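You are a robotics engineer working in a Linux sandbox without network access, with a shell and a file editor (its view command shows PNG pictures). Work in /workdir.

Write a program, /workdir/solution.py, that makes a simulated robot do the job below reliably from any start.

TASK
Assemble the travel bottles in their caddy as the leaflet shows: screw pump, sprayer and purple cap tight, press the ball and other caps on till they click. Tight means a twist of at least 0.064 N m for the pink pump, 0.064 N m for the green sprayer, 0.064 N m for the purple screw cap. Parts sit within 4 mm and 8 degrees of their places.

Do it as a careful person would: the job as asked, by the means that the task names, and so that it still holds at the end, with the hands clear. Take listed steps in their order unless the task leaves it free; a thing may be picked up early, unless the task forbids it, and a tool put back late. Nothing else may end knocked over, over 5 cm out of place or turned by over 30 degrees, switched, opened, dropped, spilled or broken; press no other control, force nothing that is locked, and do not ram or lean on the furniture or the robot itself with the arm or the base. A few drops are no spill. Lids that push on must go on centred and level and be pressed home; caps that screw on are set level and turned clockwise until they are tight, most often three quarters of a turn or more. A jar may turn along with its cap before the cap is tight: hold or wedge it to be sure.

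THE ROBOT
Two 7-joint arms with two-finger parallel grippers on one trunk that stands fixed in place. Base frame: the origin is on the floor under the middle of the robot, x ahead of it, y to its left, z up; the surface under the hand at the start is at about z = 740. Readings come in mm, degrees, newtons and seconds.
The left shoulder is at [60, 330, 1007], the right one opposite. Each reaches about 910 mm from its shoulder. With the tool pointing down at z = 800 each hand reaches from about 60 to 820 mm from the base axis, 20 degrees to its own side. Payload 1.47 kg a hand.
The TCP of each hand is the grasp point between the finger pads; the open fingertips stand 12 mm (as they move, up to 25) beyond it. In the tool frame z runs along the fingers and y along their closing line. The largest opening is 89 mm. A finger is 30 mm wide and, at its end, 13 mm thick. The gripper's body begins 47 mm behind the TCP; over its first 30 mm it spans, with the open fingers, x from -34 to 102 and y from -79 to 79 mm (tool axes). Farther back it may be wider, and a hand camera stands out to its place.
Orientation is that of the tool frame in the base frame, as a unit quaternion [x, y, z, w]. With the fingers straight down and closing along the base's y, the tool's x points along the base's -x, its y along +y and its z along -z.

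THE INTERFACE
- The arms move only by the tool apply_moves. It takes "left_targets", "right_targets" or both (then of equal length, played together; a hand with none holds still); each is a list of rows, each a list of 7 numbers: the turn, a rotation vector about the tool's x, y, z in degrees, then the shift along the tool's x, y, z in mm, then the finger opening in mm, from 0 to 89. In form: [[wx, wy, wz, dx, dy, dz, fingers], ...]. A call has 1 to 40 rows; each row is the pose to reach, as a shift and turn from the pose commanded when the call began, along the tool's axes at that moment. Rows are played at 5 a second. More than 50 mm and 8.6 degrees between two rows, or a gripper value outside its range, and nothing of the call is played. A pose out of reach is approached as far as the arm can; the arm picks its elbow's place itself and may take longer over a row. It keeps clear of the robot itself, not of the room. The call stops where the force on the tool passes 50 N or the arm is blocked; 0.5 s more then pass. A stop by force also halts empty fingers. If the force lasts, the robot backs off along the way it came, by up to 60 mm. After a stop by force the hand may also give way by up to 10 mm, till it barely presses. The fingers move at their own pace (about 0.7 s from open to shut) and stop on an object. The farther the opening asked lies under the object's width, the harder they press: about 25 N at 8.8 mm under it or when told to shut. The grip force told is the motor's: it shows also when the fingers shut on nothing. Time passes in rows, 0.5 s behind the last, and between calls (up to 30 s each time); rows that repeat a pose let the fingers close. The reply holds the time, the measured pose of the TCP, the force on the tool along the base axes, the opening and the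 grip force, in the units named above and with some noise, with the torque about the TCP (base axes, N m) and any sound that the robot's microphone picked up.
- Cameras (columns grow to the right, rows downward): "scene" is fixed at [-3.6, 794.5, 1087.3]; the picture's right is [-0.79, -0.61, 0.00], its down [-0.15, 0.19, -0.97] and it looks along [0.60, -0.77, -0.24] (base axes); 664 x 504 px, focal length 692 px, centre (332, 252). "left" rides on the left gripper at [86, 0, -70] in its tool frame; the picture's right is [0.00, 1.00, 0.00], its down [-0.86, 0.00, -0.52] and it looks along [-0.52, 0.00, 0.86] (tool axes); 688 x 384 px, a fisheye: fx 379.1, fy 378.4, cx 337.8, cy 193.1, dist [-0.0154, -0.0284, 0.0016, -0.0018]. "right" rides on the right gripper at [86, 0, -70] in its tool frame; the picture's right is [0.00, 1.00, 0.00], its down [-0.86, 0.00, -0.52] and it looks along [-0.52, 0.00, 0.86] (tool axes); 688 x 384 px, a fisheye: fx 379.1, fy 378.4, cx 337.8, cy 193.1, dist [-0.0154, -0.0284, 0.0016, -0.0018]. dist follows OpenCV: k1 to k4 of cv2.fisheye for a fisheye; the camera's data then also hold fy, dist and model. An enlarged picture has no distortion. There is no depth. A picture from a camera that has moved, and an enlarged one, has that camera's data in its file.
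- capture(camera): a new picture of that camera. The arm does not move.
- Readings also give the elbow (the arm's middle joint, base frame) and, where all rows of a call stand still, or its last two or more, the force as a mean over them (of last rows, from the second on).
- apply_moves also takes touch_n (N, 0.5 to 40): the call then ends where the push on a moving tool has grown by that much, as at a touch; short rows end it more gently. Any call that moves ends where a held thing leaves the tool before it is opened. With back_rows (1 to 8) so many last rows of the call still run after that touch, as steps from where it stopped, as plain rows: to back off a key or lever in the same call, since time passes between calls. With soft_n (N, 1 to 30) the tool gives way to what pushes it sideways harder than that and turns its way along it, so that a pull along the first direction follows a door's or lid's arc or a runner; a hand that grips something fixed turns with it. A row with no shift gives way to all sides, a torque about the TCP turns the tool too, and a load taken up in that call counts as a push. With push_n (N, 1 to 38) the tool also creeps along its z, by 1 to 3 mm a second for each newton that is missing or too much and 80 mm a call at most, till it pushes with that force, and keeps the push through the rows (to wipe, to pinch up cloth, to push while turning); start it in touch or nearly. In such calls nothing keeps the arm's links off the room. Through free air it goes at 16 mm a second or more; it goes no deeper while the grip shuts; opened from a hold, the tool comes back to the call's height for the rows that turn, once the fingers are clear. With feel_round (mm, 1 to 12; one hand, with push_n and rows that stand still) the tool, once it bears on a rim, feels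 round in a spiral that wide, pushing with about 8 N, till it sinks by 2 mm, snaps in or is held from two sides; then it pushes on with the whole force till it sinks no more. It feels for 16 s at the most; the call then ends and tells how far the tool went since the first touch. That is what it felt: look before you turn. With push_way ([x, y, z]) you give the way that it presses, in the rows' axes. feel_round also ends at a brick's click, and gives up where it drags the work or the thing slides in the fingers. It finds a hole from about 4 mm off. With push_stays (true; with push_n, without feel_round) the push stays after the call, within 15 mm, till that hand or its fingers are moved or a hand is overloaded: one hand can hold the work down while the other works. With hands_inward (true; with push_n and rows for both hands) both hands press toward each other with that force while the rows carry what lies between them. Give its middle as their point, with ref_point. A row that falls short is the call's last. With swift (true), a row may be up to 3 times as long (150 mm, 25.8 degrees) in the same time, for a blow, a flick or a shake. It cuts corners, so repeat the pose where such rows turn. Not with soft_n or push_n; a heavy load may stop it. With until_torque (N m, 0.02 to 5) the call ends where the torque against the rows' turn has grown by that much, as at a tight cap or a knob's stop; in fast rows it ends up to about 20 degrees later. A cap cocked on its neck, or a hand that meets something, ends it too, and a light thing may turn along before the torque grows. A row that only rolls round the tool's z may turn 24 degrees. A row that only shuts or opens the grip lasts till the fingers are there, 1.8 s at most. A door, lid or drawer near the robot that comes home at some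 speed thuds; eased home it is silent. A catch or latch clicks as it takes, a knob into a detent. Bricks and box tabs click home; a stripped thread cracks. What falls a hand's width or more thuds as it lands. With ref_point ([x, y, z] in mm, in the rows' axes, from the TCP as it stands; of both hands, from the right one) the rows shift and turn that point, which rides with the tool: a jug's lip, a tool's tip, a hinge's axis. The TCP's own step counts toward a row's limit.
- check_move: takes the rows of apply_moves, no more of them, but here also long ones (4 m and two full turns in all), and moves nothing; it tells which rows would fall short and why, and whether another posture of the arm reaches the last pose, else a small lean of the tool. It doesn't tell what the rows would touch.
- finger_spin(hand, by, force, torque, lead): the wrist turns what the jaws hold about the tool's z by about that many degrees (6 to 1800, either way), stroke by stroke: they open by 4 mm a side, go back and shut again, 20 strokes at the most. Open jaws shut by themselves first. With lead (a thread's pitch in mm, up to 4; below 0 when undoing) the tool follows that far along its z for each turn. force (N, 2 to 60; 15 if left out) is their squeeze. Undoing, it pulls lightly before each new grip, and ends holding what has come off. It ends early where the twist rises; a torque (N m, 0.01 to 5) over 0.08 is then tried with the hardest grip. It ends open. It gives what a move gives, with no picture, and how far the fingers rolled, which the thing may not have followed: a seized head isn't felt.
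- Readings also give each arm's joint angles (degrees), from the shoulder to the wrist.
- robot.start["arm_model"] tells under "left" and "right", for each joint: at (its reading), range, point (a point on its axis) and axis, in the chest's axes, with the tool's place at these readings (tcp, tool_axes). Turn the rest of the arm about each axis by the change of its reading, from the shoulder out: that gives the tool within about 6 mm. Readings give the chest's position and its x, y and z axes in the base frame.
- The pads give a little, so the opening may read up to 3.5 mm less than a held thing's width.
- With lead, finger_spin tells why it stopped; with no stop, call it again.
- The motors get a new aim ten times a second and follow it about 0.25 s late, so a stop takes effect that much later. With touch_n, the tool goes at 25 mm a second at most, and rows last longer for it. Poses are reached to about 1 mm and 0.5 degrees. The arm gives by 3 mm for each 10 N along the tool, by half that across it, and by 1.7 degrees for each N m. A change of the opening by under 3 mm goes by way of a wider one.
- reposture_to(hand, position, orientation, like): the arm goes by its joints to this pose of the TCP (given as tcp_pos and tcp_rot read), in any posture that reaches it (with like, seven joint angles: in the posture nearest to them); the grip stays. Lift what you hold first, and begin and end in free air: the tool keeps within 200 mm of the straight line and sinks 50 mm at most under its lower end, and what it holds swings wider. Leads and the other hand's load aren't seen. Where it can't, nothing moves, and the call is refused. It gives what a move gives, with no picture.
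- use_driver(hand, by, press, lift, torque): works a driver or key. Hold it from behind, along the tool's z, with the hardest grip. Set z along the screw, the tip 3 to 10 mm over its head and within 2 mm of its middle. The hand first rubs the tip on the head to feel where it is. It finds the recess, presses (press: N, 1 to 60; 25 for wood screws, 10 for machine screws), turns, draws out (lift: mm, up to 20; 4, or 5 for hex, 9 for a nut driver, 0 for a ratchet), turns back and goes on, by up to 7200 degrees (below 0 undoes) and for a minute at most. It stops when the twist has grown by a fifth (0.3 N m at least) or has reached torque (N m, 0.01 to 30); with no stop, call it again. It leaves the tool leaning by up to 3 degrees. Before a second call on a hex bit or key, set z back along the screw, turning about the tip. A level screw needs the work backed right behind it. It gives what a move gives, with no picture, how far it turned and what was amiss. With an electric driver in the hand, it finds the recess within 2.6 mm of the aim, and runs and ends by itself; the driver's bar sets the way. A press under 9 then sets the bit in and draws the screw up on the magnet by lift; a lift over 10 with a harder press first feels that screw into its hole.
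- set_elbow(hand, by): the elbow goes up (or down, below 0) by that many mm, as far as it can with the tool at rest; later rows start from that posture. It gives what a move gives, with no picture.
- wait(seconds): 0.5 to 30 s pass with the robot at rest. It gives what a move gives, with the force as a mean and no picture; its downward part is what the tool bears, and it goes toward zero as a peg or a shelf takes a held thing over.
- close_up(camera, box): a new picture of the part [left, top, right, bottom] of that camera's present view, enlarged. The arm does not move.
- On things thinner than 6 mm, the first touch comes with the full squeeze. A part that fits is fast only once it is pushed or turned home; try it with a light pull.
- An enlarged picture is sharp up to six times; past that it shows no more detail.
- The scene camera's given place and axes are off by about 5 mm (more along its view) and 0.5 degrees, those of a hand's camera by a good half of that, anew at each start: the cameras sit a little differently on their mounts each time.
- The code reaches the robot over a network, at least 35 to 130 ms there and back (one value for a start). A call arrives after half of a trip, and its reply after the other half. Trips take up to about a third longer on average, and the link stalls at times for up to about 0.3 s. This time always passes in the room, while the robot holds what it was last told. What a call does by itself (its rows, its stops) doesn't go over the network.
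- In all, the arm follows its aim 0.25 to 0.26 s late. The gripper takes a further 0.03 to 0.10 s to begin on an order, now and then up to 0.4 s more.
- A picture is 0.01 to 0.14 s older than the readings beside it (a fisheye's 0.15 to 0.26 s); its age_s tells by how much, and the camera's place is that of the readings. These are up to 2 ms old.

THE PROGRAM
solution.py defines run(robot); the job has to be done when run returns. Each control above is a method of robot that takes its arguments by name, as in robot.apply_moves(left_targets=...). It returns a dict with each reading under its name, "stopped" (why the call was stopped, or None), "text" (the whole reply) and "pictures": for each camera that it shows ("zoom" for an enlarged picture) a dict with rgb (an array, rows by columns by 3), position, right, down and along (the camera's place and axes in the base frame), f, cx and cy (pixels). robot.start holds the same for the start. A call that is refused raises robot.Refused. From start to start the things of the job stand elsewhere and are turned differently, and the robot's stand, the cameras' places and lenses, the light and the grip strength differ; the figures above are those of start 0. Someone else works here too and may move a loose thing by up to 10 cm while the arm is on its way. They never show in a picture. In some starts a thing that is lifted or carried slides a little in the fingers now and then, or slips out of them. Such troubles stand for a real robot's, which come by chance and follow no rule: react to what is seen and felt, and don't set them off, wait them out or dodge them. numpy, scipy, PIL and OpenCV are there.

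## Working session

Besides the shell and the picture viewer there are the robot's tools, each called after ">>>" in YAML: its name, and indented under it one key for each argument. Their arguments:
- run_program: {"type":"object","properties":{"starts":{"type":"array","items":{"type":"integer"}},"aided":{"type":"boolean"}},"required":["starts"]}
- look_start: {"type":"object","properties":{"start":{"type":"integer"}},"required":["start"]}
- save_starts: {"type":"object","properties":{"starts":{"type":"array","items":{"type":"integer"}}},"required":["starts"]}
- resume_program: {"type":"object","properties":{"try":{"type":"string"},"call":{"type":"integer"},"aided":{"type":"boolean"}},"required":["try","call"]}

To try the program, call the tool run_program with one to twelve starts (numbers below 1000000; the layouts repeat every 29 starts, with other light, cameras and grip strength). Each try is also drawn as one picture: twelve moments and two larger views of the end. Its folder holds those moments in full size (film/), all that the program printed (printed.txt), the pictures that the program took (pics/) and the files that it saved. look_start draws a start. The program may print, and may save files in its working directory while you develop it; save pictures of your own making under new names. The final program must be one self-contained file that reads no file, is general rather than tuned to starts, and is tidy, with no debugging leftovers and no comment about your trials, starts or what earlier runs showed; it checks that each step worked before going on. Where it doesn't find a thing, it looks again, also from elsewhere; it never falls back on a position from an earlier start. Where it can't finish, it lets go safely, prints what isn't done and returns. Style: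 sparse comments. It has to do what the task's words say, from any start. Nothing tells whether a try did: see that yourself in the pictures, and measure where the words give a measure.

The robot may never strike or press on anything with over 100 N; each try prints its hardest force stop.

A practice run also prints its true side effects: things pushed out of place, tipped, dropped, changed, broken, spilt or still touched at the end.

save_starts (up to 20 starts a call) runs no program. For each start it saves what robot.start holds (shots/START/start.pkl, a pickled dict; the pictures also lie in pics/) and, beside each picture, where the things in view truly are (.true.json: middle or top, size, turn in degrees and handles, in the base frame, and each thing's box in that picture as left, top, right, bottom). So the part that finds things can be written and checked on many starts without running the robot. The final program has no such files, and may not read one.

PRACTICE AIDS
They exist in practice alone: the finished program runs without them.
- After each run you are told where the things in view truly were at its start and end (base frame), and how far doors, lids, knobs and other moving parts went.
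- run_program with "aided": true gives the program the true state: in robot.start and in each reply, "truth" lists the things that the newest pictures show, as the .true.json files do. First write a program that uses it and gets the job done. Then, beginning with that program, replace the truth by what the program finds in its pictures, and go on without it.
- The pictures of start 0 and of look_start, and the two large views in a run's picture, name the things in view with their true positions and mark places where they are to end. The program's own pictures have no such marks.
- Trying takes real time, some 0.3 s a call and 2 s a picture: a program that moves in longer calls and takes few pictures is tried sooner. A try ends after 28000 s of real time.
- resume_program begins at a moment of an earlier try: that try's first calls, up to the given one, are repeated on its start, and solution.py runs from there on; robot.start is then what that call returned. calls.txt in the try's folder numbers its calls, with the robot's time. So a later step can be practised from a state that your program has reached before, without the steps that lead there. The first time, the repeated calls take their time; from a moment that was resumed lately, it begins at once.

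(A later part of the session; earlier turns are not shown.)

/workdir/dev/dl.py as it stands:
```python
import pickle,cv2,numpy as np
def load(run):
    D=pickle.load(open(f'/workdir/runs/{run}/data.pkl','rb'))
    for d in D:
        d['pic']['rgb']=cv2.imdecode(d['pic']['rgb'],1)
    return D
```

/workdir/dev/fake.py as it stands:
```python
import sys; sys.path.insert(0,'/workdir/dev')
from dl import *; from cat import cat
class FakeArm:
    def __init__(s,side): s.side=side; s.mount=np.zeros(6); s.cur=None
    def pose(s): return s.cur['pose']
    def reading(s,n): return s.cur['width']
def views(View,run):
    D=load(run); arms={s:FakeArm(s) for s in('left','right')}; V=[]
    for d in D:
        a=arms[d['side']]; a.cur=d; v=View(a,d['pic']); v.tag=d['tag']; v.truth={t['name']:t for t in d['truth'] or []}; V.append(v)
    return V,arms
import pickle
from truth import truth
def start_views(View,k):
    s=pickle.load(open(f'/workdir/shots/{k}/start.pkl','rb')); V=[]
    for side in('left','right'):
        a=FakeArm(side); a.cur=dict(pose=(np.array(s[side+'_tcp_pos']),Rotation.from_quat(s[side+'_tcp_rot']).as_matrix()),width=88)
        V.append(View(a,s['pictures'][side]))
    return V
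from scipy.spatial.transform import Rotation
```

```bash
cd /workdir/dev; cat p5_scene.py p6_plan.py
```

```text
def votes(views, colour, points):
    """The share of the views that see a colour at each point."""
    seen = [view.clear(points) for view in views]
    return sum(view.share(colour, points) * s for view, s in zip(views, seen)) / (sum(seen) + 0.5)


def best_views(views, point, others, count=5):
    usable = [v for v in views if v.clear(point + lattice(20, 20)).mean() > 0.7
              and not any(t.hides(v.eye, point[None] + 8 * UP)[0] for t in others)]
    return sorted(usable, key=lambda v: v.pixel_size(point))[:count]


def yawed(angles):
    return turn(np.multiply.outer(np.asarray(angles, float), UP))


def tipped(tilt, step, span=360.0):
    return [upright(np.cos(np.radians(tilt)) * UP + np.sin(np.radians(tilt)) * h)
            for h in heading(np.arange(0.0, span, step))]


FLAT = dict(shift=(20.0, 20.0, 0.01), twist=(0.01, 0.01, 10.0))


class Scene:
    """Where everything is; a thing that is in a hand or not yet found has no place."""

    def __init__(self):
        self.board, self.rack, self.caddy = make_board(), make_rack(), make_caddy()
        self.leaflet, self.basket, self.shirt = make_leaflet(), make_basket(), make_shirt()
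        self.steps = make_steps()
        self.parts = sum(self.steps, [])
        self.mounted = []

    @property
    def table(self):
        return self.board.p[2] - 8.0

    def furniture(self):
        return [t for t in (self.leaflet, self.basket, self.shirt, self.rack) if t.p is not None]

    def things(self, *without):
        return [t for t in (*self.furniture(), self.caddy, *self.parts) if t.p is not None and t not in without]

    def loose(self):
        return [part for part in self.parts if part not in self.mounted]

    def stack(self, cup):
        return [part for part in self.mounted if part.cup == cup]

    def foot(self, cup):
        stack = self.stack(cup)
        return stack[0].p if stack else self.caddy.point([CUPS[cup], 0.0, 4.0])

    def seat(self, part):
        return part.at(self.foot(part.cup) + part.rest * UP, np.eye(3))

    def inset(self, points):
        """How far points lie inside the board's edge."""
        x, y, _ = np.moveaxis(abs(self.board.local(points)), -1, 0)
        return np.minimum(280.0 - x, 140.0 - y)

    def floor(self, points):
        return self.table + 8.0 * (self.inset(points) > -1.0)

    def room(self, points, p, R, things, far=16.0):
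        """For each tool pose, how near the points that ride with the tool come to anything."""
        world = (p[:, None] + points @ R.swapaxes(1, 2)).astype(np.float32)
        low, high = world.min((0, 1)) - far, world.max((0, 1)) + far
        gaps = np.minimum(2.0 * (world[..., 2] - self.floor(world)) - 1.5, far)
        for thing in things:
            if (thing.centre + thing.size > low).all() and (thing.centre - thing.size < high).all():
                gaps = np.minimum(gaps, thing.gap(world, far))
        return gaps.min(1)

    def field(self, step, height):
        """A grid over the board and its surroundings."""
        return self.board.point(np.stack(np.broadcast_arrays(*np.ogrid[-420:420:step, -260:290:step], height), -1))

    def find_board(self, views):
        grid = np.stack(np.broadcast_arrays(*np.ogrid[150:900:5, -550:600:5], TABLE + 8.0), -1)
        felt = ndimage.binary_opening(votes(views, 'felt', grid) > 0.4, iterations=2)
        labels, count = ndimage.label(ndimage.binary_dilation(felt, iterations=4))
        if not count:
            raise Trouble('the board is not in sight')
        spots = grid[felt & (labels == np.bincount(labels[felt]).argmax())][:, :2]
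        centre, (a, b), slant = cv2.minAreaRect(spots.astype(np.float32))
        yaw = (slant if a > b else slant + 90.0) % 180.0 - 180.0
        self.board.p, self.board.R = np.array([*centre, TABLE + 8.0]), yawed(yaw)
        fit(self.board, views, (30, 15, 8, 4), **FLAT)

    def find_furniture(self, views):
        fit(self.board, views, (8, 4), **FLAT)
        for thing, offset, yaw in ((self.leaflet, (235, 20, -8), 0), (self.basket, (90, 475, -8), 0),
                                   (self.shirt, (40, -495, -8), 0)):
            thing.p, thing.R = self.board.p + offset, yawed(yaw)
            found = sweep(thing, views, yawed(np.arange(-20, 21, 5)), lattice(80, 10), 8.0)[0]
            fit(found, views, (12, 8, 4), **FLAT)
            thing.p, thing.R = found.p, found.R
        self.rack.p, self.rack.R = self.board.point([160, 85, 0]), self.board.R
        near = best_views(views, self.rack.centre, [])
        found = sweep(self.rack, near, yawed(np.arange(-8, 9, 4)) @ self.rack.R, lattice(24, 4), 3.0)[0]
        fit(found, near, (5, 3, 2), **FLAT)
        self.rack.p, self.rack.R = found.p, found.R

    def outside(self, points, things, margin):
        return np.min([t.gap(points, margin + 1) for t in things], 0) > margin

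    def find_caddy(self, views):
        grid = self.field(4, 9.0)
        free = self.outside(grid - 7 * UP, self.furniture(), 0.0)
        probes = [(x, y, 'white') for x in (-86, -30, 30, 86) for y in (-21, 21)]
        probes += [(x + dx, -25, colour) for colour, x in CUPS.items() for dx in (-7, 7)]
        maps = {c: ndimage.maximum_filter(votes(views, c, grid) * free, 2) for c in ('white', *CUPS)}
        turns = yawed(np.arange(0, 360, 4))
        scores = np.array([sum(np.roll(maps[c], -np.round((R @ [x, y, 0])[:2] / 4).astype(int), (0, 1))
                               for x, y, c in probes) for R in turns])
        k, *cell = np.unravel_index(scores.argmax(), scores.shape)
        self.shift_caddy(grid[tuple(cell)] - 9 * UP, self.board.R @ turns[k])
        near = best_views(views, self.caddy.centre, self.furniture(), 6)
        whole = joined([self.caddy, *self.mounted])
        whole = sweep(whole, near, yawed([-3, 0, 3]) @ whole.R, lattice(8, 2), 1.5)[0]
        self.shift_caddy(whole.p, whole.R)
        self.check_caddy(near)

    def shift_caddy(self, p, R):
        for part in self.mounted:
            part.p = p + R @ self.caddy.local(part.p)
        self.caddy.p, self.caddy.R = p, R

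    def check_caddy(self, views, cup=None, hidden_by=()):
        """Fits the caddy with all that it holds, then the bottle in one cup."""
        whole = joined([self.caddy, *self.mounted])
        others = [*hidden_by, *self.things(self.caddy, *self.mounted)]
        if fit(whole, views, (6, 4, 2.5, 1.5), (10, 10, 0.3), (0.01, 0.01, 10), others) < 0.25:
            raise Trouble('the caddy is not where it was')
        self.shift_caddy(whole.p, whole.R)
        parts = self.stack(cup)
        if parts:
            stack = joined(parts)
            if fit(stack, views, (2.5, 1.5, 1), (2, 2, 0.3), 0.01, [*hidden_by, *self.things(*parts)]) < 0.25:
                raise Trouble(f'the {parts[0].name} is not in its cup')
            shift = stack.p - parts[0].p
            for part in parts:
                part.p = part.p + shift

    def check_mounted(self, views, part):
        """Fits a part that has been put on; returns how high it sits over the cup's floor."""
        self.check_caddy(views, part.cup)
        twin = part.at(part.p, np.eye(3))
        likeness = fit(twin, views, (7, 5, 3, 1.5), (1, 1, 8), 4, self.things(part))
        offset = twin.p - self.foot(part.cup)
        if likeness < 0.25 or np.hypot(*offset[:2]) > 4 or angle(twin.axis, UP) > 8 or offset[2] > part.rest + 3.5:
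            raise Trouble(f'the {part.name} does not sit right')
        if part.kind != 'bottle':
            part.p = self.foot(part.cup) + offset[2] * UP
        return offset[2]

    def in_holder(self, part):
        return part.kind == 'ball' and np.linalg.norm(part.p - self.rack.point(HOLDER)) < 6

    def check_loose(self, views, part):
        """Fits a part that stands or lies about."""
        others = self.things(part)
        if self.in_holder(part):
            whole = joined([self.rack, part])
            fit(whole, views, (4, 2.5, 1.5), (3, 3, 0.5), (0.01, 0.01, 0.3), self.things(part, self.rack))
            part.p = whole.point(HOLDER)
            return
        if fit(part, views, (6, 4, 2.5, 1.5), others=others) < 0.3:
            raise Trouble(f'the {part.name} is not where it was')
        self.settle(views, part)

    def settle(self, views, part):
        """Tells a cap's open end from its top, and sets upright what stands."""
        if part.kind == 'cap':
            ends = part.point([[0.0, 0.0, 0.0], [0.0, 0.0, part.corners[:, 2].max()]])
            if self.gloom(views, part, ends[1], part.axis) > self.gloom(views, part, ends[0], -part.axis):
                part.p, part.R = ends[1], upright(-part.axis)
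        if part.kind != 'pump' and angle(part.axis, UP) < 10 and abs(part.p[2] - self.floor(part.p)) < 4:
            part.p, part.R = part.centre - part.middle, np.eye(3)
            part.p[2] = self.floor(part.p)
            fit(part, views, (2.5, 1.5), (5, 5, 0.3), 0.01, self.things(part))

    def gloom(self, views, part, end, normal):
        """How much darker the middle of a cap's end is than its rim; an end that does not show counts as unsure."""
        ring = heading(np.arange(0.0, 360.0, 30.0)) @ part.R.T
        total, weights = 0.02, 0.1
        for view in views:
            facing = unit(view.eye - end) @ normal
            if facing > 0.25 and view.clear(end + 11 * ring).all():
                middle, rim = (view.share('dark', end + r * ring).mean() for r in (6.0, 11.0))
                weight = facing / view.pixel_size(end)
                total, weights = total + weight * (middle - rim), weights + weight
        return total / weights

    def spots(self, views, colour):
        """Places where the views agree on a colour, outside all that is known."""
        grid = np.array([self.field(5, height) for height in (4.0, 15.0, 40.0)])
        agreed = votes(views, colour, grid) * self.outside(grid, self.things(), 2.0)
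        agreed = ndimage.gaussian_filter(agreed, (0, 1, 1)).max(0)
        agreed *= (agreed == ndimage.maximum_filter(agreed, 3)) & self.outside(grid[1], self.furniture(), 5.0)
        spots = []
        while agreed.max() > 0.3 and len(spots) < 6:
            p = grid[0][np.unravel_index(agreed.argmax(), agreed.shape)]
            agreed[np.linalg.norm(grid[0] - p, axis=-1) < 20] = 0
            spots.append(np.array([*p[:2], self.floor(p)]))
        return spots

    def guesses(self, part, spot, views):
        """The part, fitted to the views in each of the ways it may rest near the spot."""
        radius = part.radius
        ways = {'bottle': [([np.eye(3)], 30.5), (tipped(88, 30), radius + 2), (tipped(45, 45), 36.0)],
                'pump': [(tipped(95, 20), radius), (tipped(120, 20), radius + 4)],
                'cap': [([np.eye(3)], 14.0), (tipped(90, 30), radius)],
                'ball': [([np.eye(3)], 11.0), (tipped(90, 30), radius)]}[part.kind]
        found = []
        for turns, height in ways:
            start = part.at(spot + height * UP - part.middle, np.eye(3))
            twin = sweep(start, views[:4], turns, lattice(radius, radius / 3, (-3.0, 3.0)), 2.5)[0]
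            found.append((fit(twin, views, (7, 4, 2.5)), twin))
        return found

    def find_parts(self, views, wanted):
        for part in wanted:
            part.p = None
        for part in wanted:
            if part.kind == 'ball':
                part.p, part.R = self.rack.point(HOLDER), np.eye(3)
        for colour in dict.fromkeys(part.colour for part in wanted if part.p is None):
            spots = self.spots(views, colour)
            for part in (part for part in wanted if part.colour == colour):
                known, tried = self.things(), []
                for spot in spots:
                    near = best_views(views, spot + 10 * UP, self.furniture())
                    if near and self.outside(spot + 12 * UP, known, -4.0):
                        tried += self.guesses(part, spot, near)
                tried = [(score, twin) for score, twin in tried if self.outside(twin.centre, known, 4.0)
                         and twin.point(twin.corners)[:, 2].min() > self.table - 5]
                score, twin = max(tried, key=lambda pair: pair[0], default=(0.0, None))
                if score > 0.2:
                    near = best_views(views, twin.centre, self.furniture(), 8)
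                    fit(twin, near, (3, 2, 1.5))
                    part.p, part.R = twin.p, twin.R
                    self.settle(near, part)


def shell(xs, ys, zs, step):
    """Points on the faces of a box."""
    lines = [np.linspace(a, b, int(np.ceil(abs(b - a) / step)) + 1) for a, b in (xs, ys, zs)]
    grid = np.stack(np.meshgrid(*lines, indexing='ij'), -1)
    inner = np.zeros(grid.shape[:3], bool)
    inner[1:-1, 1:-1, 1:-1] = True
    return grid[~inner]


@functools.cache
def hand_points(opening):
    """The surface of the gripper, its camera and the wrist, in the tool frame."""
    tip, w = fingertip(opening), opening / 2
    finger = np.concatenate([shell((-15, 15), (w, w + 13), (tip - 39, tip), 7.5),
                             shell((-13, 13), (w + 8, w + 33), (-47, tip - 52), 13),
                             shell((-8, 8), (w + 20, w + 36), (-85, -42), 16)])
    wrist = [60.0 * heading(np.arange(0.0, 360.0, 30.0)) + z * UP for z in range(-320, -160, 30)]
    return np.concatenate([finger, finger * [1, -1, 1], shell((-34, 34), (-50, 50), (-160, -47), 23),
                           shell((-55, -34), (-30, 30), (-118, -80), 21), shell((45, 102), (-15, 15), (-83, -57), 15), *wrist])


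def spread(part):
    """The opening with which the fingers come to a part and leave it."""
    return round(2 * part.radius + 10)


class Holds:
    """Ways for a part to lie between the pads: its place and axes in the tool frame, and a cost."""

    def __init__(self, p, R, cost):
        self.p, self.R, self.cost = np.array(p), np.array(R), np.array(cost)

    @classmethod
    def of(cls, part):
        tip, half = fingertip(2 * part.radius), (part.grip[1] - part.grip[0]) / 2
        step = max(2.5, half / 6)
        found = []
        for slant in SLANTS:
            R = turn([0.0, slant, 0.0]) @ DOWN_TOOL
            across, along = np.mgrid[-4:5, -5:8].reshape(2, -1, 1) * step
            middles = tip * UP + across * R[:, 0] + along * R[:, 2]
            x, _, z = np.moveaxis(middles[:, None] + np.arange(0.5 - half, half)[:, None] * R[:, 2], -1, 0)
            bite = np.minimum(np.minimum(15.0 - abs(x), tip - z), z - tip + 37.0)
            length, bite = (bite > 1).sum(1), bite.max(1)
            origins = middles - R @ part.middle
            fits = (length >= min(11, 1.6 * half)) & (bite >= 4.5) & (origins[:, 2] + (part.corners @ R[2]).min() > -42)
            costs = 1.5 * (1 - np.minimum(length / min(2 * half, 22), 1)) + np.maximum(9 - bite, 0) / 6
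            costs += abs(across[:, 0]) / 12 * abs(np.cos(np.radians(slant))) ** 4 + 0.4 * (slant != 0)
            found += [(p, R, cost) for p, cost in zip(origins[fits], costs[fits])]
        return cls(*zip(*found))


def strain(arm, p, R):
    """A cost for tool poses that lean or come near the arm's limits."""
    lean = angle(R[:, :, 2], -UP)
    spare = ARM_REACH - arm.stretch(p, R)
    wrist = abs(arm.wrist(p, R))
    cost = (lean / 45) ** 2 + np.maximum(50 - spare, 0) / 40 + (wrist / 140) ** 4
    return np.where((lean > 66) | (spare < 5) | (wrist > 160), np.inf, cost)


class Stances:
    """The tool poses with which an arm has a part at a given place: one for each hold and each turn about its axis."""

    def __init__(self, scene, arm, part, holds, things, lift):
        self.scene, self.arm, self.things, self.lift = scene, arm, things, lift
        self.points = hand_points(spread(part))
        level = unit(cross(UP, part.axis if angle(part.axis, UP) > 20 else heading(arm.outward(part.p))))
        level = unit(level - (level @ part.axis) * part.axis)
        frames = np.column_stack([cross(level, part.axis), level, part.axis]) @ yawed(np.arange(0, 360, 15))
        self.R = frames[None] @ holds.R.swapaxes(1, 2)[:, None]
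        self.p = part.p - np.einsum('hsij,hj->hsi', self.R, holds.p)
        self.way = unit(UP - self.R[..., 2:, 1] * self.R[..., 1])
        hull = self.points[ConvexHull(self.points).vertices]
        lowest = self.p[..., 2] + (self.R[..., 2, :] @ hull.T).min(-1)
        open_ = (self.R[..., 2, 2] < -0.4) & (lowest > scene.floor(part.centre) + 1.4)
        self.cost = np.full(open_.shape, np.inf)
        if open_.any():
            p, R = self.p[open_], self.R[open_]
            self.cost[open_] = np.maximum(strain(arm, p, R), strain(arm, p + lift * self.way[open_], R))
        self.checked = np.zeros(len(self.cost), bool)

    def check(self, hold):
        """Adds the cost of tight places on the way in."""
        for offset in (0.0, 0.3, 0.6, 1.0):
            left = np.isfinite(self.cost[hold])
            if self.checked[hold] or not left.any():
                break
            p = self.p[hold, left] + offset * self.lift * self.way[hold, left]
            room = self.scene.room(self.points, p, self.R[hold, left], self.things, 7.0)
            self.cost[hold, left] += np.where(room < 1.3, np.inf, (7.0 - room) / (6.0 if offset else 3.0))
        self.checked[hold] = True

    def pose(self, hold, spin=None):
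        k = hold, self.cost[hold].argmin() if spin is None else spin
        return self.p[k], self.R[k], self.way[k] * self.lift

    def confirm(self, hold):
        """Asks the robot whether it reaches the best pose of a hold; if not, strikes off all that are like it."""
        p, R, back = self.pose(hold)
        over = self.arm.drawn_in(np.array([*p[:2], max(self.arm.aim_p[2], p[2] + 80)]), R)
        if self.arm.can_follow(self.arm.path([(over, R), (p + back, R), (p, R)])):
            return True
        self.cost[np.einsum('hsij,ij->hs', self.R, R) > 1 + 2 * np.cos(np.radians(18))] = np.inf
        return False


def cheapest(holds, chains, limit=np.inf, confirm=True):
    """The best hold and chain of stances; a chain is all that one arm has to do with one hold."""
    while True:
        totals = np.array([holds.cost + sum(s.cost.min(1) for s in chain) for chain in chains])
        k, hold = np.unravel_index(totals.argmin(), totals.shape)
        if not totals[k, hold] < limit:
            return None
        unchecked = [s for s in chains[k] if not s.checked[hold]]
        if unchecked:
            unchecked[0].check(hold)
        elif not confirm or all(s.confirm(hold) for s in chains[k]):
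            return totals[k, hold], hold, chains[k]
```

```bash
cd /workdir/dev; cat p7_job.py devwrap.py show.py ex.py fk.py
```

```text
class Job:
    def __init__(self, robot):
        self.robot, self.reply = robot, robot.start
        self.arms = [Arm(self, 'left'), Arm(self, 'right')]
        self.scene = Scene()
        self.holds = {part.name: Holds.of(part) for part in self.scene.parts}
        self.finished = []
        self.clicked = False

    def call(self, name, **arguments):
        reply = getattr(self.robot, name)(**arguments)
        if 'left_tcp_pos' in reply:
            self.reply = reply
        self.clicked |= 'snap' in reply['text'] or 'click' in reply['text']
        return reply

    # Getting about

    def together(self, goals):
        paths = [arm.path([goal]) for arm, goal in zip(self.arms, goals)]
        count = max(map(len, paths))
        rows = {f'{arm.side}_targets': arm.rows(path + path[-1:] * (count - len(path))) for arm, path in zip(self.arms, paths)}
        reply = self.call('apply_moves', **rows)
        for arm, path in zip(self.arms, paths):
            arm.arrived(path[-1], reply)

    def parking(self, arm):
        p = np.array([260.0, 520.0 * arm.sign, 1060.0])
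        return p, attitude(arm.outward(p))

    def park(self, arm):
        if np.linalg.norm(arm.aim_p - self.parking(arm)[0]) > 20:
            self.route(arm, *self.parking(arm))

    def travel(self, arm, p, R):
        self.park(self.arms[arm is self.arms[0]])
        self.route(arm, p, R)

    def route(self, arm, p, R):
        """Goes to a pose by the lowest way that is clear; far ways lead over all loose things."""
        scene, points = self.scene, arm.points()
        things = scene.things()
        ends, axes = np.array([arm.aim_p, p]), np.array([arm.aim_R, R])
        need = min(14.0, scene.room(points, ends, axes, things).min() - 2.0)
        heights = ends[:, 2]
        if np.linalg.norm((p - arm.aim_p)[:2]) > 80:
            heights = np.maximum(heights, scene.board.p[2] + 130.0 - (axes[:, 2] @ points.T).min(1))
        for rise, draw in ((0, 0), (40, 0), (40, 80), (100, 40), (160, 140)):
            over = [np.array([*q[:2], max(z, heights.min() + rise)]) for q, z in zip(ends, heights)]
            over = [arm.drawn_in(q, M, draw) if q[2] > end[2] else q for q, M, end in zip(over, axes, ends)]
            goals = [(over[0], arm.aim_R)] * 2 * int(over[0][2] > ends[0, 2]) + [(over[1], R)]
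            goals += [(over[1], R), (p, R)] * int(over[1][2] > p[2])
            fine_p, fine_R = (np.array(column) for column in zip(*arm.path(goals, 16.0)))
            if scene.room(points, fine_p, fine_R, things).min() >= need and arm.can_follow(arm.path(goals)):
                cut = arm.play(arm.path(goals))
                if cut:
                    raise Trouble(f'the {arm.side} arm was stopped on its way')
                return
        raise Trouble(f'the {arm.side} arm finds no clear way')

    # Looking

    def survey_views(self, shift):
        """Pictures of the board and its surroundings from both hands, high above it."""
        views = []
        for x, y, z, yaw, lean in SURVEY:
            goals = []
            for arm in self.arms:
                R = attitude(yaw * arm.sign, [0.0, -lean, 0.0])
                p = self.scene.board.p * [1, 1, 0] + [x + shift, y * arm.sign, z]
                goals.append((arm.drawn_in(p, R), R))
            self.together(goals)
            views += [arm.look() for arm in self.arms]
        return views

    def first_survey(self):
        self.together([(np.array([300.0, 170.0 * arm.sign, 1080.0]), attitude(-160.0 * arm.sign)) for arm in self.arms])
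        views = [arm.look() for arm in self.arms]
        self.balance(views)
        self.scene.find_board(views)
        views += self.survey_views(0.0)
        self.balance(views)
        calibrate(self.arms, views, self.scene.board)
        self.scene.find_furniture(views)
        self.find_all(views)

    def balance(self, views):
        for arm in self.arms:
            arm.cast = colour_cast([view for view in views if view.arm is arm])
        for view in views:
            view.layers.clear()

    def find_all(self, views):
        self.together([self.parking(arm) for arm in self.arms])
        self.scene.find_caddy(views)
        held = [arm.part for arm in self.arms]
        self.scene.find_parts(views, [part for part in self.scene.loose() if part not in held])

    def survey(self, shift):
        for arm in self.arms:
            self.park(arm)
        self.find_all(self.survey_views(shift))

    def examine(self, arm, thing, points):
        """Two enlarged pictures of a thing from different sides."""
        scene, target = self.scene, points.mean(0)
        outward = arm.outward(target)
        leans, yaws = np.mgrid[0:46:15, -135:136:22.5].reshape(2, -1)
        R = attitude(outward + yaws, -leans[:, None] * heading(outward + 90.0))
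        p = target - 130.0 * R[:, :, 2]
        eyes = p + R @ LENS
        probes = thing.centre + lattice(8, 8, (6.0,))
        hidden = [np.any([t.hides(eye, probes) for t in scene.things(thing)], 0).mean() for eye in eyes]
        cost = strain(arm, p, R) + 6 * np.array(hidden)
        cost[scene.room(arm.points(), p, R, scene.things()) < 15] = np.inf
        views = []
        for _ in range(6):
            total = cost + abs(yaws - arm.wrist_now()) / 200
            for view in views:
                total += np.maximum(30 - angle(eyes - target, view.eye - target), 0) / 4
            k = total.argmin()
            if len(views) == 2 or np.isinf(total[k]):
                break
            try:
                self.travel(arm, p[k], R[k])
                views.append(arm.look(points))
            except Trouble:
                cost[abs(yaws - yaws[k]) + abs(leans - leans[k]) < 25] = np.inf
        if not views:
            raise Trouble(f'no good view of the {thing.name}')
        return views

    # Planning

    def stances(self, arm, part, placed, holds):
        """Stances for putting a part at a place, or, where placed is the part itself, for taking it."""
        lift = 60.0 if placed is part else max(35.0, self.clearing(part))
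        return Stances(self.scene, arm, placed, holds, self.scene.things(part), lift)

    def clearing(self, part):
        """How far over its seat a part is clear of what it goes on."""
        scene = self.scene
        below = [t.point(t.corners)[:, 2].max() for t in (scene.caddy, *scene.stack(part.cup))]
        return max(below) + 16.0 - scene.seat(part).p[2] - part.corners[:, 2].min()

    def plan(self, part, target, limit=COMFORT, confirm=True):
        holds = self.holds[part.name]
        chains = [[self.stances(arm, part, placed, holds) for placed in (part, target)] for arm in self.arms]
        return cheapest(holds, chains, limit, confirm)

    # Taking and putting

    def close_on(self, arm, part, p, R):
        """From over a part, with open fingers: down, and shut."""
        arm.steer(p, R, touch_n=4.0)
        if np.linalg.norm(arm.pose()[0] - p) > 4.0:
            raise Trouble(f'something is in the way to the {part.name}')
        arm.trim(p, 0.8)
        arm.grip(0.0)
        if not arm.grips(part):
            raise Trouble(f'the fingers missed the {part.name}')

    def take(self, part, stances, hold):
        arm, (p, R, back) = stances.arm, stances.pose(hold)
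        arm.opening = spread(part)
        self.travel(arm, p + back, R)
        self.close_on(arm, part, p, R)
        arm.hold(part)
        arm.part, part.p = part, None
        if arm.go(p + back, step=20.0) or not arm.grips(part):
            raise Trouble(f'the {part.name} did not come up')

    def check_load(self, arm, view):
        """Measures how the part lies in the hand; returns how far it has slid."""
        if not arm.grips(arm.part):
            raise Trouble(f'the {arm.part.name} has slipped out')
        before = arm.held()
        after = arm.held()
        axes = np.column_stack([cross(view.R[:, 1], before.axis), view.R[:, 1], before.axis])
        if fit(after, [view], (6, 4, 2.5, 1.5), (0.3, 0.5, 2.0), (0.3, 3.0, 0.01), axes=axes) > 0.25:
            arm.hold(after)
        return np.linalg.norm(arm.held().point(before.corners) - before.point(before.corners), axis=1).max()

    def hover(self, arm):
        """Brings the held part over its seat and measures both."""
        scene, part = self.scene, arm.part
        for _ in range(3):
            seat = scene.seat(part)
            holds = Holds([arm.load.p], [arm.load.R], [0.0])
            stances = self.stances(arm, part, seat, holds)
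            if not cheapest(holds, [[stances]]):
                raise Trouble(f'the {part.name} cannot be put on as it is held')
            spins = np.arange(stances.cost.shape[1])
            best = stances.cost[0].argmin()
            apart = abs(wrap(15.0 * (spins - best)))
            other = (stances.cost[0] + np.where(apart < 55, np.inf, abs(apart - 90) / 40)).argmin()
            views, shown = [], []
            for spin in [other] * int(np.isfinite(stances.cost[0, other]) and apart[other] > 55) + [best]:
                p, R, back = stances.pose(0, spin)
                self.travel(arm, p + back, R)
                held = arm.held()
                around = scene.foot(part.cup) + lattice(25, 25, (0.0, part.entry))
                views.append(arm.look(np.concatenate([around, held.point(held.corners)])))
                shown.append(held)
            slid = self.check_load(arm, views[-1])
            scene.check_caddy(views, part.cup, shown)
            if slid < 5 and np.linalg.norm(scene.seat(part).p - seat.p) < 5:
                return
        raise Trouble(f'the {part.name} keeps sliding')

    def insert(self, arm):
        """Lowers the held part onto its seat."""
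        part = arm.part
        R = turn(swing(arm.held().axis, UP)) @ arm.pose()[1]
        base = self.scene.foot(part.cup) - R @ arm.load.p
        arm.steer(base + (arm.pose()[0][2] - base[2]) * UP, R)
        arm.trim(base + (arm.pose()[0][2] - base[2]) * UP, 1.0)
        if arm.steer(base + (part.entry + 4.0) * UP, touch_n=3.0):
            raise Trouble(f'the {part.name} met something on its way down')
        arm.trim(base + (part.entry + 4.0) * UP, 0.4)
        arm.push(4.0, 8 + part.entry - part.rest + 4.0)
        if arm.pose()[0][2] - base[2] > part.rest + 3.0:
            arm.push(5.0, 5, feel_round=3.0)
        if arm.pose()[0][2] - base[2] > part.rest + 3.0 or not arm.grips(part):
            raise Trouble(f'the {part.name} did not go in')

    def release(self, arm, placed, back):
        part = arm.part
        arm.grip(spread(part))
        part.p, part.R = placed.p, placed.R
        arm.part = arm.load = None
        arm.go(arm.aim_p + back, step=25.0)

    def put_on(self, arm):
        scene, part = self.scene, arm.part
        self.hover(arm)
        self.clicked = False
        self.insert(arm)
        if part.kind != 'bottle' and not part.screws and not self.clicked:
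            arm.push(PRESS, 12)
        self.release(arm, scene.seat(part), 50.0 * UP)
        scene.mounted.append(part)
        if part.kind == 'bottle' or self.clicked and not part.screws:
            self.finished.append(part)

    # Fastening

    def upright_reach(self, arm, part):
        return ARM_REACH - arm.stretch(part.p + 90.0 * UP, DOWN_TOOL)

    def top_grip(self, part):
        """Where the tool, pointing down, holds a part that has been put on."""
        return part.p + (max(part.grip[1] - 18.0, 2.5) + fingertip(2 * part.radius)) * UP

    def surroundings(self, part):
        return self.scene.foot(part.cup) + lattice(20, 20, (20.0, 110.0))

    def free_turn(self, arm, part):
        """The widest clockwise sweep of the wrist over a part: its first bearing and its size."""
        p = self.top_grip(part)
        yaws = arm.outward(p) + np.arange(135.0, -136.0, -22.5)
        room = self.scene.room(hand_points(spread(part)), np.tile(p - 6.0 * UP, (len(yaws), 1)), attitude(yaws),
                               self.scene.things(*self.scene.stack(part.cup)))
        labels, count = ndimage.label(room > 3.0)
        if not count:
            raise Trouble(f'no room to turn the {part.name}')
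        free = yaws[labels == np.bincount(labels[labels > 0]).argmax()]
        size = min(np.ptp(free), 225.0)
        return free.mean() + size / 2, size

    def fasten(self, part):
        scene = self.scene
        arm = max(self.arms, key=lambda a: self.upright_reach(a, part))
        arm.opening = spread(part)
        scene.check_mounted(self.examine(arm, part, self.surroundings(part)), part)
        yaw, size = self.free_turn(arm, part)
        self.travel(arm, self.top_grip(part) + 45.0 * UP, attitude(yaw))
        self.close_on(arm, part, self.top_grip(part), attitude(yaw))
        if part.screws:
            self.screw(arm, part, size)
        else:
            self.clicked = False
            arm.push(PRESS + 4.0, 14)
        arm.grip(spread(part))
        arm.go(arm.aim_p + 45.0 * UP, step=25.0)
        if not part.screws and not self.clicked:
            raise Trouble(f'the {part.name} did not click')
        self.finished.append(part)

    def stroke(self, arm, degrees, step):
        """Turns clockwise under pressure; returns how far, and whether the twist stopped it."""
        arm.push(SCREW_PUSH, 5)
        before = arm.reading('joint angles')[6]
        cut = arm.play(arm.rolled(degrees, step), push_n=SCREW_PUSH, until_torque=TIGHT)
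        return abs(arm.reading('joint angles')[6] - before), bool(cut) and 'torque' in cut

    def screw(self, arm, part, size):
        """Screws the gripped part on till the twist stops a quick stroke and then a slow one."""
        stopped = False
        for _ in range(12):
            used = 0.0
            while used < size - 30.0:
                turned, cut = self.stroke(arm, *((30.0, 3.0) if stopped else (size - used, 15.0)))
                if cut and stopped:
                    return
                used, stopped = used + max(turned, 5.0), cut
            arm.grip(spread(part))
            views = [arm.look(self.surroundings(part))]
            arm.play(arm.rolled(-used / 2))
            views.append(arm.look(self.surroundings(part)))
            arm.play(arm.rolled(-used / 2))
            self.scene.check_mounted(views, part)
            self.close_on(arm, part, self.top_grip(part), attitude(yaw_and_lean(arm.aim_R)[0]))
        raise Trouble(f'the {part.name} does not get tight')

    # The whole job

    def mount(self, part):
        scene = self.scene
        if part.p is None:
            raise Trouble(f'the {part.name} is not in sight')
        found = self.plan(part, scene.seat(part), confirm=False)
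        arm = found[2][0].arm if found else min(self.arms, key=lambda a: np.linalg.norm(part.p - a.shoulder))
        scene.check_loose(self.examine(arm, part, part.point(part.corners)), part)
        found = self.plan(part, scene.seat(part))
        if not found:
            raise Trouble(f'no way to bring the {part.name} to its place')
        _, hold, (stances, _) = found
        self.take(part, stances, hold)
        self.put_on(stances.arm)

    def work(self):
        self.first_survey()
        for step in self.scene.steps:
            for part in step:
                self.mount(part)
                if part not in self.finished:
                    self.fasten(part)
        for arm in self.arms:
            self.park(arm)


def run(robot):
    job = Job(robot)
    try:
        job.work()
    except Trouble as trouble:
        print('Not done:', trouble)


# ======== development only ========
import pickle as _pk, time as _t, traceback as _tb, json as _js
np.set_printoptions(precision=1, suppress=True, linewidth=200)
_L = open('log.txt', 'w', buffering=1); _S = dict(depth=0, n=0, truth={}, views=[], quiet=0)
_TN = {'pink bottle': 'pink travel bottle', 'green bottle': 'green travel bottle', 'purple bottle': 'purple travel bottle', 'roller ball': 'white roller ball', 'green cap': 'green bottle cap', 'pink cap': 'pink bottle cap', 'caddy': 'white bottle caddy', 'rack': 'wooden pump rack', 'board': 'blue felt board'}
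def LOG(*a): print(' ' * _S['depth'] + ' '.join(str(x) for x in a), file=_L)
def _short(x):
    if isinstance(x, Thing): return x.name
    if isinstance(x, Arm): return x.side
    if isinstance(x, (float, np.floating)): return '%.2f' % x
    if isinstance(x, np.ndarray): return str(x) if x.shape == (3,) else ('yaw%.0f/lean%.0f' % (yaw_and_lean(x)[0], angle(x[:, 2], -UP)) if x.shape == (3, 3) else '')
    if isinstance(x, (list, tuple)): return '(' + ','.join(_short(v) for v in x[:4]) + ')'
    if isinstance(x, Stances): return x.arm.side
    if isinstance(x, View): return 'v%d' % x.n
    return str(x)[:60] if isinstance(x, (int, str, bool, np.integer, np.bool_)) or x is None else ''
def _trace(cls, names):
    for name in names:
        if not hasattr(cls, name): continue
        def wrap_(f, name=name):
            def g(self, *a, **k):
                LOG('>', name, *[_short(x) for x in a]); _S['depth'] += 1; t = _t.process_time()
                if name in ('find_parts', 'find_furniture', 'find_board'): _S['quiet'] += 1
                try:
                    r = f(self, *a, **k)
                    if r is not None or _t.process_time() - t > 1: LOG('=', name, _short(r), 'cpu %.1f' % (_t.process_time() - t))
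                    return r
                except Trouble as e:
                    if not getattr(e, 'told', 0): e.told = 1; LOG('!! TROUBLE', e); print('TROUBLE', _S['n'], e)
                    raise
                finally:
                    _S['depth'] -= 1
                    if name in ('find_parts', 'find_furniture', 'find_board'): _S['quiet'] -= 1
                    if name == 'find_parts':
                        for q in self.things(): LOG('   found', q.name, _where(q))
            return g
        setattr(cls, name, wrap_(getattr(cls, name)))
_trace(Job, [n for n in vars(Job) if not n.startswith('_') and n not in 'call together parking park travel stances clearing upright_reach top_grip surroundings balance'.split()])
_trace(Scene, 'find_parts find_furniture find_board find_caddy check_caddy check_mounted check_loose'.split())
def _where(q):
    s = 'p%s tilt %.1f az %.0f' % (q.p, angle(q.axis, UP), bearing(q.axis) if angle(q.axis, UP) > 3 else bearing(q.R[:, 0]))
    t = _S['truth'].get(_TN.get(q.name, q.name))
    if t and (isinstance(q, Part) or q.name in ('caddy', 'rack') or 'bottle' in q.name):
        z = {'caddy': 14, 'rack': 32, 'roller ball': 10.5}.get(q.name, 38 if 'bottle' in q.name else (q.corners[:, 2].min() + q.corners[:, 2].max()) / 2)
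        s += ' ERR%s truetilt %s' % (q.point([0, 0, z]) - t['centre'], t['tilt'])
    return s
_fit = fit
def fit(thing, views, *a, **k):
    c = thing.centre; r = _fit(thing, views, *a, **k)
    if not _S['quiet']:
        LOG('fit', thing.name, [v.n for v in views], 'like %.2f' % r, 'moved', thing.centre - c, _where(thing))
        others = k.get('others', a[3] if len(a) > 3 else ())
        for v in views:
            if v.dist is None: v.marks.append(v.project(thing.outline(v, others)[0]).astype(np.float16))
    return r
_vi = View.__init__
def _view(self, arm, picture):
    _vi(self, arm, picture); self.n = _S['n']; self.marks = []
    _S['views'].append(dict(n=self.n, side=arm.side, pose=arm.pose(), width=arm.reading('width'), marks=self.marks, truth=dict(_S['truth']),
                            pic={k: v for k, v in picture.items() if k != 'rgb'}))
View.__init__ = _view
class _Robot:
    def __init__(s, robot):
        s.robot, s.start, s.Refused = robot, robot.start, robot.Refused
    def __getattr__(s, name):
        def f(**k):
            _S['n'] += 1
            try: r = getattr(s.robot, name)(**k)
            except s.Refused as e: LOG('#%d' % _S['n'], name, 'REFUSED', e); raise
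            for t in r.get('truth') or []: _S['truth'][t['name']] = t
            extra = [l[:260] for l in r['text'].split('\n') if l and not l.startswith(('left_', 'right_', 'chest', 'time', 'left joints', 'right joints'))]
            sides = [h for h in ('left', 'right') if h + '_targets' in k]
            opts = {a: v for a, v in k.items() if 'targets' not in a and a != 'push_way'}
            if name == 'check_move':
                if 'fall short' in r['text']: LOG('#%d' % _S['n'], 'check', extra)
            elif sides:
                h = sides[0]
                LOG('#%d' % _S['n'], h[0], len(k[h + '_targets']), opts or '', 't%.0f' % r['time'], np.array(r[h + '_tcp_pos']), 'F', np.array(r[h + '_contact_force']), 'Tz', r[h + '_ft_torque'][2],
                    'w', r[h + '_width'], 'g', r[h + '_gripper_force'], 'j', np.array(r[h + '_joint angles']).round().astype(int), extra or '')
            elif name not in ('wait', 'capture', 'close_up') or 'heard' in r['text']: LOG('#%d' % _S['n'], name, opts, extra)
            return r
        return f
_run = run
_ji = Job.__init__
def _job(self, robot): _ji(self, robot); _S['job'] = self
Job.__init__ = _job
def run(robot):
    t = _t.time()
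    try: _run(_Robot(robot))
    except Exception: LOG(_tb.format_exc()); print(_tb.format_exc()[-600:])
    j = _S['job']
    _pk.dump(dict(views=_S['views'], mounts={a.side: (a.mount, a.cast) for a in j.arms}, things={t.name: (t.p, t.R) for t in [j.scene.board, *j.scene.things()]}), open('meta.pkl', 'wb'))
    print('finished', len(j.finished), 'calls', _S['n'], 'sim', j.reply.get('time'), 'cpu %.0f' % _t.process_time())
import sys,pickle,glob,cv2,numpy as np
sys.path.insert(0,'/workdir/dev'); from cat import cat
def rundir(r): return sorted(glob.glob(f'/workdir/runs/*{r}' if 'start' in r else f'/workdir/runs/*_start{r}'))[-1]
def meta(d):
    m=pickle.load(open(d+'/meta.pkl','rb')); files=sorted((f for f in glob.glob(d+'/pics/*.png') if 'scene' not in f),key=lambda f:(int(f.split('/')[-1].split('_')[0]),f))
    assert len(files)==len(m['views']),(len(files),len(m['views']))
    for v,f in zip(m['views'],files): v['file']=f
    return m
if __name__=='__main__':
    ims=[]; d=None
    for a in sys.argv[3:]:
        if a.startswith('s'): d=rundir(a[1:] if 'start' not in a else a[1:]); M={v['n']:v for v in meta(d)['views']}; continue
        n=int(a); im=cv2.imread(M[n]['file']); s=int(sys.argv[2])/max(im.shape[:2]); im=cv2.resize(im,None,fx=s,fy=s,interpolation=cv2.INTER_AREA if s<1 else cv2.INTER_CUBIC)
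        marks=M[n]['marks']
        for k,m in enumerate(marks):
            for u in m.astype(float): cv2.circle(im,tuple((((u+.5)*s-.5)*16).astype(int).tolist()),14,[(0,0,255),(0,255,255),(255,255,0),(0,255,0)][(len(marks)-1-k)%4],-1,cv2.LINE_AA,4)
        cv2.putText(im,a,(4,16),0,.6,(255,255,255),2); ims.append(im)
    cat('/workdir/dev/v.png',ims,int(sys.argv[1]),1)
import sys,time,glob
for f in sorted(glob.glob('/workdir/dev/p[1-9]_*.py')): exec(compile(open(f).read(),f,'exec'))
exec(open('/workdir/dev/fake.py').read())
np.set_printoptions(precision=2,suppress=True,linewidth=200)
def draw(v,things,scale=1,others=(),crop=None,size=None):
    im=cv2.resize(v.rgb[...,::-1],None,fx=scale,fy=scale,interpolation=cv2.INTER_CUBIC)
    for t in things:
        P,N,C=t.outline(v,others)
        for u in v.project(P): cv2.circle(im,tuple((((u+.5)*scale-.5)*16).astype(int).tolist()),14,(0,0,255) if 'pink' not in t.name else (0,255,255),-1,cv2.LINE_AA,4)
    if crop is not None:
        c=((v.project(crop[0])+.5)*scale); h=int(crop[1]/v.pixel_size(crop[0])*scale)
        im=cv2.getRectSubPix(im,(2*h,2*h),(float(c[0]),float(c[1])))
        if size: im=cv2.resize(im,(size,size),interpolation=cv2.INTER_AREA if 2*h>size else cv2.INTER_CUBIC)
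    return im
def prep(run):
    V,arms=views(View,run); T={}
    for v in V: T.update(v.truth)
    S=[v for v in V if v.tag in('survey','start')]
    for a in arms.values(): a.cast=colour_cast([v for v in S if v.arm is a])
    b=T['blue felt board']; board=make_board().at([*b['centre'][:2],748],turn([0,0,b['yaw']]))
    calibrate(list(arms.values()),S,board)
    for v in V: v.place()
    return V,S,arms,T,board
TN={'pink bottle':'pink travel bottle','green bottle':'green travel bottle','purple bottle':'purple travel bottle','roller ball':'white roller ball','green cap':'green bottle cap','pink cap':'pink bottle cap','caddy':'white bottle caddy','rack':'wooden pump rack','board':'blue felt board'}
def mid(t): return t.point((t.corners.min(0)+t.corners.max(0))/2) if t.name!='roller ball' else t.point([0,0,10.5])
def from_truth(part,T,views):
    t=T[TN.get(part.name,part.name)]; m=(part.corners.min(0)+part.corners.max(0))/2; best=None
    for s in((1,-1) if t['tilt']>5 else (1,)):
        a=np.cos(np.radians(t['tilt']))*UP+np.sin(np.radians(t['tilt']))*heading(np.array(t['yaw']+90.*s)); R=upright(a)
        q=part.at(np.array(t['centre'])-R@m,R); sc=fit(q,views)
        if best is None or sc>best[0]: best=sc,q
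    return best
import pickle,numpy as np
from scipy.spatial.transform import Rotation as Ro
def fk(model,q):
    P=np.array(model['point']+[model['tcp']],float); A=np.array(model['axis'],float); T=np.array(model['tool_axes'])
    for i in range(7):
        R=Ro.from_rotvec(A[i]*(q[i]-model['at'][i]),degrees=True); P[i+1:]=P[i]+R.apply(P[i+1:]-P[i]); A[i+1:]=R.apply(A[i+1:]) if i<6 else A[i+1:]
    return P+[0,0,1007],A
if __name__=='__main__':
    np.set_printoptions(precision=1,suppress=True)
    m=pickle.load(open('/workdir/shots/1/start.pkl','rb'))['arm_model']['left']
    P,A=fk(m,[1,58,46,111,-40,-17,-21]); print(P); print(A*100)
    for b in ([454,-1,828],[456,60,828],[458,120,828]):
        d=np.array(b)-P[5]; print(np.linalg.norm(d),'along forearm',d@A[4],'along j6',d@A[5],'along j7',(np.array(b)-P[6])@A[6],np.linalg.norm(np.cross(np.array(b)-P[6],A[6])))
    P,A=fk(m,[1,58,46,111,-40,-17,-21]); 
```

View /workdir/start0/pics/000_scene.png

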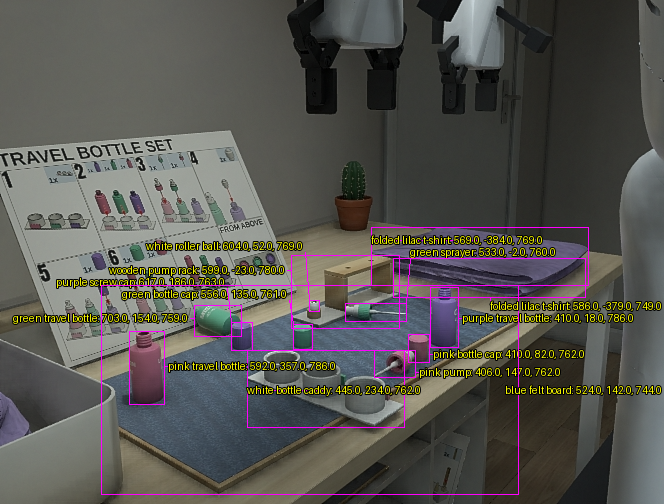

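```bash
cd /workdir; ls runs shots; cat dev/truth.py; cat dev/fake.py; python3 - <<'E'
import json,glob
T={}
for f in glob.glob('/workdir/shots/3/pics/*.true.json'):
    d=json.load(open(f))
    print(f, type(d))
    for t in (d if isinstance(d,list) else d.get('things',[])): T[t['name']]=t
for k,t in T.items(): print({a:b for a,b in t.items() if a!='box'})
E
```

```text
runs:
002_start1
004_start0
005_start4
006_start4
007_start4
008_start4
009_start4
010_start4
011_start4
012_start4
013_start29
013_start31
013_start32
013_start35
014_start32
015_start32
016_start58
016_start59
016_start60
016_start61
017_start59
017_start62
018_start62

shots:
0
1
10
11
12
13
14
15
16
17
18
19
2
20
21
22
23
24
25
26
27
28
3
4
5
6
7
8
9
import json,glob,numpy as np
def truth(k):
    T={}
    for f in glob.glob(f'/workdir/shots/{k%29}/**/*.true.json',recursive=True):
        j=json.load(open(f))
        for t in (j if isinstance(j,list) else j.get('things',j.get('truth'))): T[t['name']]=t
    return T
import sys; sys.path.insert(0,'/workdir/dev')
from dl import *; from cat import cat
class FakeArm:
    def __init__(s,side): s.side=side; s.mount=np.zeros(6); s.cur=None
    def pose(s): return s.cur['pose']
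    def reading(s,n): return s.cur['width']
def views(View,run):
    D=load(run); arms={s:FakeArm(s) for s in('left','right')}; V=[]
    for d in D:
        a=arms[d['side']]; a.cur=d; v=View(a,d['pic']); v.tag=d['tag']; v.truth={t['name']:t for t in d['truth'] or []}; V.append(v)
    return V,arms
import pickle
from truth import truth
def start_views(View,k):
    s=pickle.load(open(f'/workdir/shots/{k}/start.pkl','rb')); V=[]
    for side in('left','right'):
        a=FakeArm(side); a.cur=dict(pose=(np.array(s[side+'_tcp_pos']),Rotation.from_quat(s[side+'_tcp_rot']).as_matrix()),width=88)
        V.append(View(a,s['pictures'][side]))
    return V
from scipy.spatial.transform import Rotation
/workdir/shots/3/pics/000_scene.true.json <class 'dict'>
/workdir/shots/3/pics/000_right.true.json <class 'dict'>
/workdir/shots/3/pics/000_left.true.json <class 'dict'>
{'name': 'white bottle caddy', 'centre': [356.0, -64.0, 762.0], 'size': [184.0, 56.0, 28.0], 'yaw': -101.0, 'tilt': 0, 'foot_top_z': [748.0, 776.0]}
{'name': 'pink travel bottle', 'centre': [667.0, 166.0, 757.0], 'size': [34.0, 34.0, 76.0], 'yaw': 88.0, 'tilt': 90, 'foot_top_z': [734.0, 780.0]}
{'name': 'green travel bottle', 'centre': [518.0, 315.0, 778.0], 'size': [34.0, 34.0, 76.0], 'yaw': -157.0, 'tilt': 0, 'foot_top_z': [740.0, 816.0]}
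{'name': 'purple travel bottle', 'centre': [662.0, -16.0, 778.0], 'size': [34.0, 34.0, 76.0], 'yaw': 171.0, 'tilt': 0, 'foot_top_z': [740.0, 816.0]}
{'name': 'pink pump', 'centre': [627.0, -15.0, 765.0], 'size': [25.0, 25.0, 90.0], 'yaw': 71.0, 'tilt': 105, 'foot_top_z': [739.0, 792.0]}
{'name': 'pink bottle cap', 'centre': [325.0, 97.0, 754.0], 'size': [25.0, 25.0, 28.0], 'yaw': 67.0, 'tilt': 0, 'foot_top_z': [740.0, 768.0]}
{'name': 'green sprayer', 'centre': [645.0, 101.0, 758.0], 'size': [25.0, 25.0, 88.0], 'yaw': -11.0, 'tilt': 106, 'foot_top_z': [731.0, 785.0]}
{'name': 'green bottle cap', 'centre': [488.0, -269.0, 761.0], 'size': [25.0, 25.0, 26.0], 'yaw': 166.0, 'tilt': 0, 'foot_top_z': [748.0, 774.0]}
{'name': 'white roller ball', 'centre': [570.0, -75.0, 769.0], 'size': [15.0, 15.0, 21.0], 'yaw': -90.0, 'tilt': 0, 'foot_top_z': [759.0, 780.0]}
{'name': 'purple screw cap', 'centre': [331.0, -228.0, 755.0], 'size': [25.0, 25.0, 31.0], 'yaw': -168.0, 'tilt': 0, 'foot_top_z': [740.0, 771.0]}
{'name': 'wooden pump rack', 'centre': [570.0, -150.0, 780.0], 'size': [191.0, 56.0, 64.0], 'yaw': -90.0, 'tilt': 0, 'foot_top_z': [748.0, 812.0]}
{'name': 'blue felt board', 'centre': [485.0, 10.0, 744.0], 'size': [560.0, 280.0, 8.0], 'yaw': -90.0, 'tilt': 0, 'foot_top_z': [740.0, 748.0]}
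{'name': 'folded lilac t-shirt', 'centre': [536.0, -479.0, 749.0], 'size': [286.0, 372.0, 20.0], 'yaw': -91.0, 'tilt': 0, 'foot_top_z': [736.0, 762.0]}
{'name': 'travel bottle leaflet', 'centre': [824.0, 53.0, 873.0], 'size': [420.0, 193.0, 265.0], 'yaw': -83.0, 'tilt': 0, 'foot_top_z': [740.0, 1005.0]}
{'name': 'lilac t-shirt', 'centre': [597.0, 498.0, 788.0], 'corners': [[450.0, 563.0, 751.0], [496.0, 414.0, 746.0], [673.0, 435.0, 805.0], [669.0, 589.0, 747.0]], 'top_z': 888.0}
```

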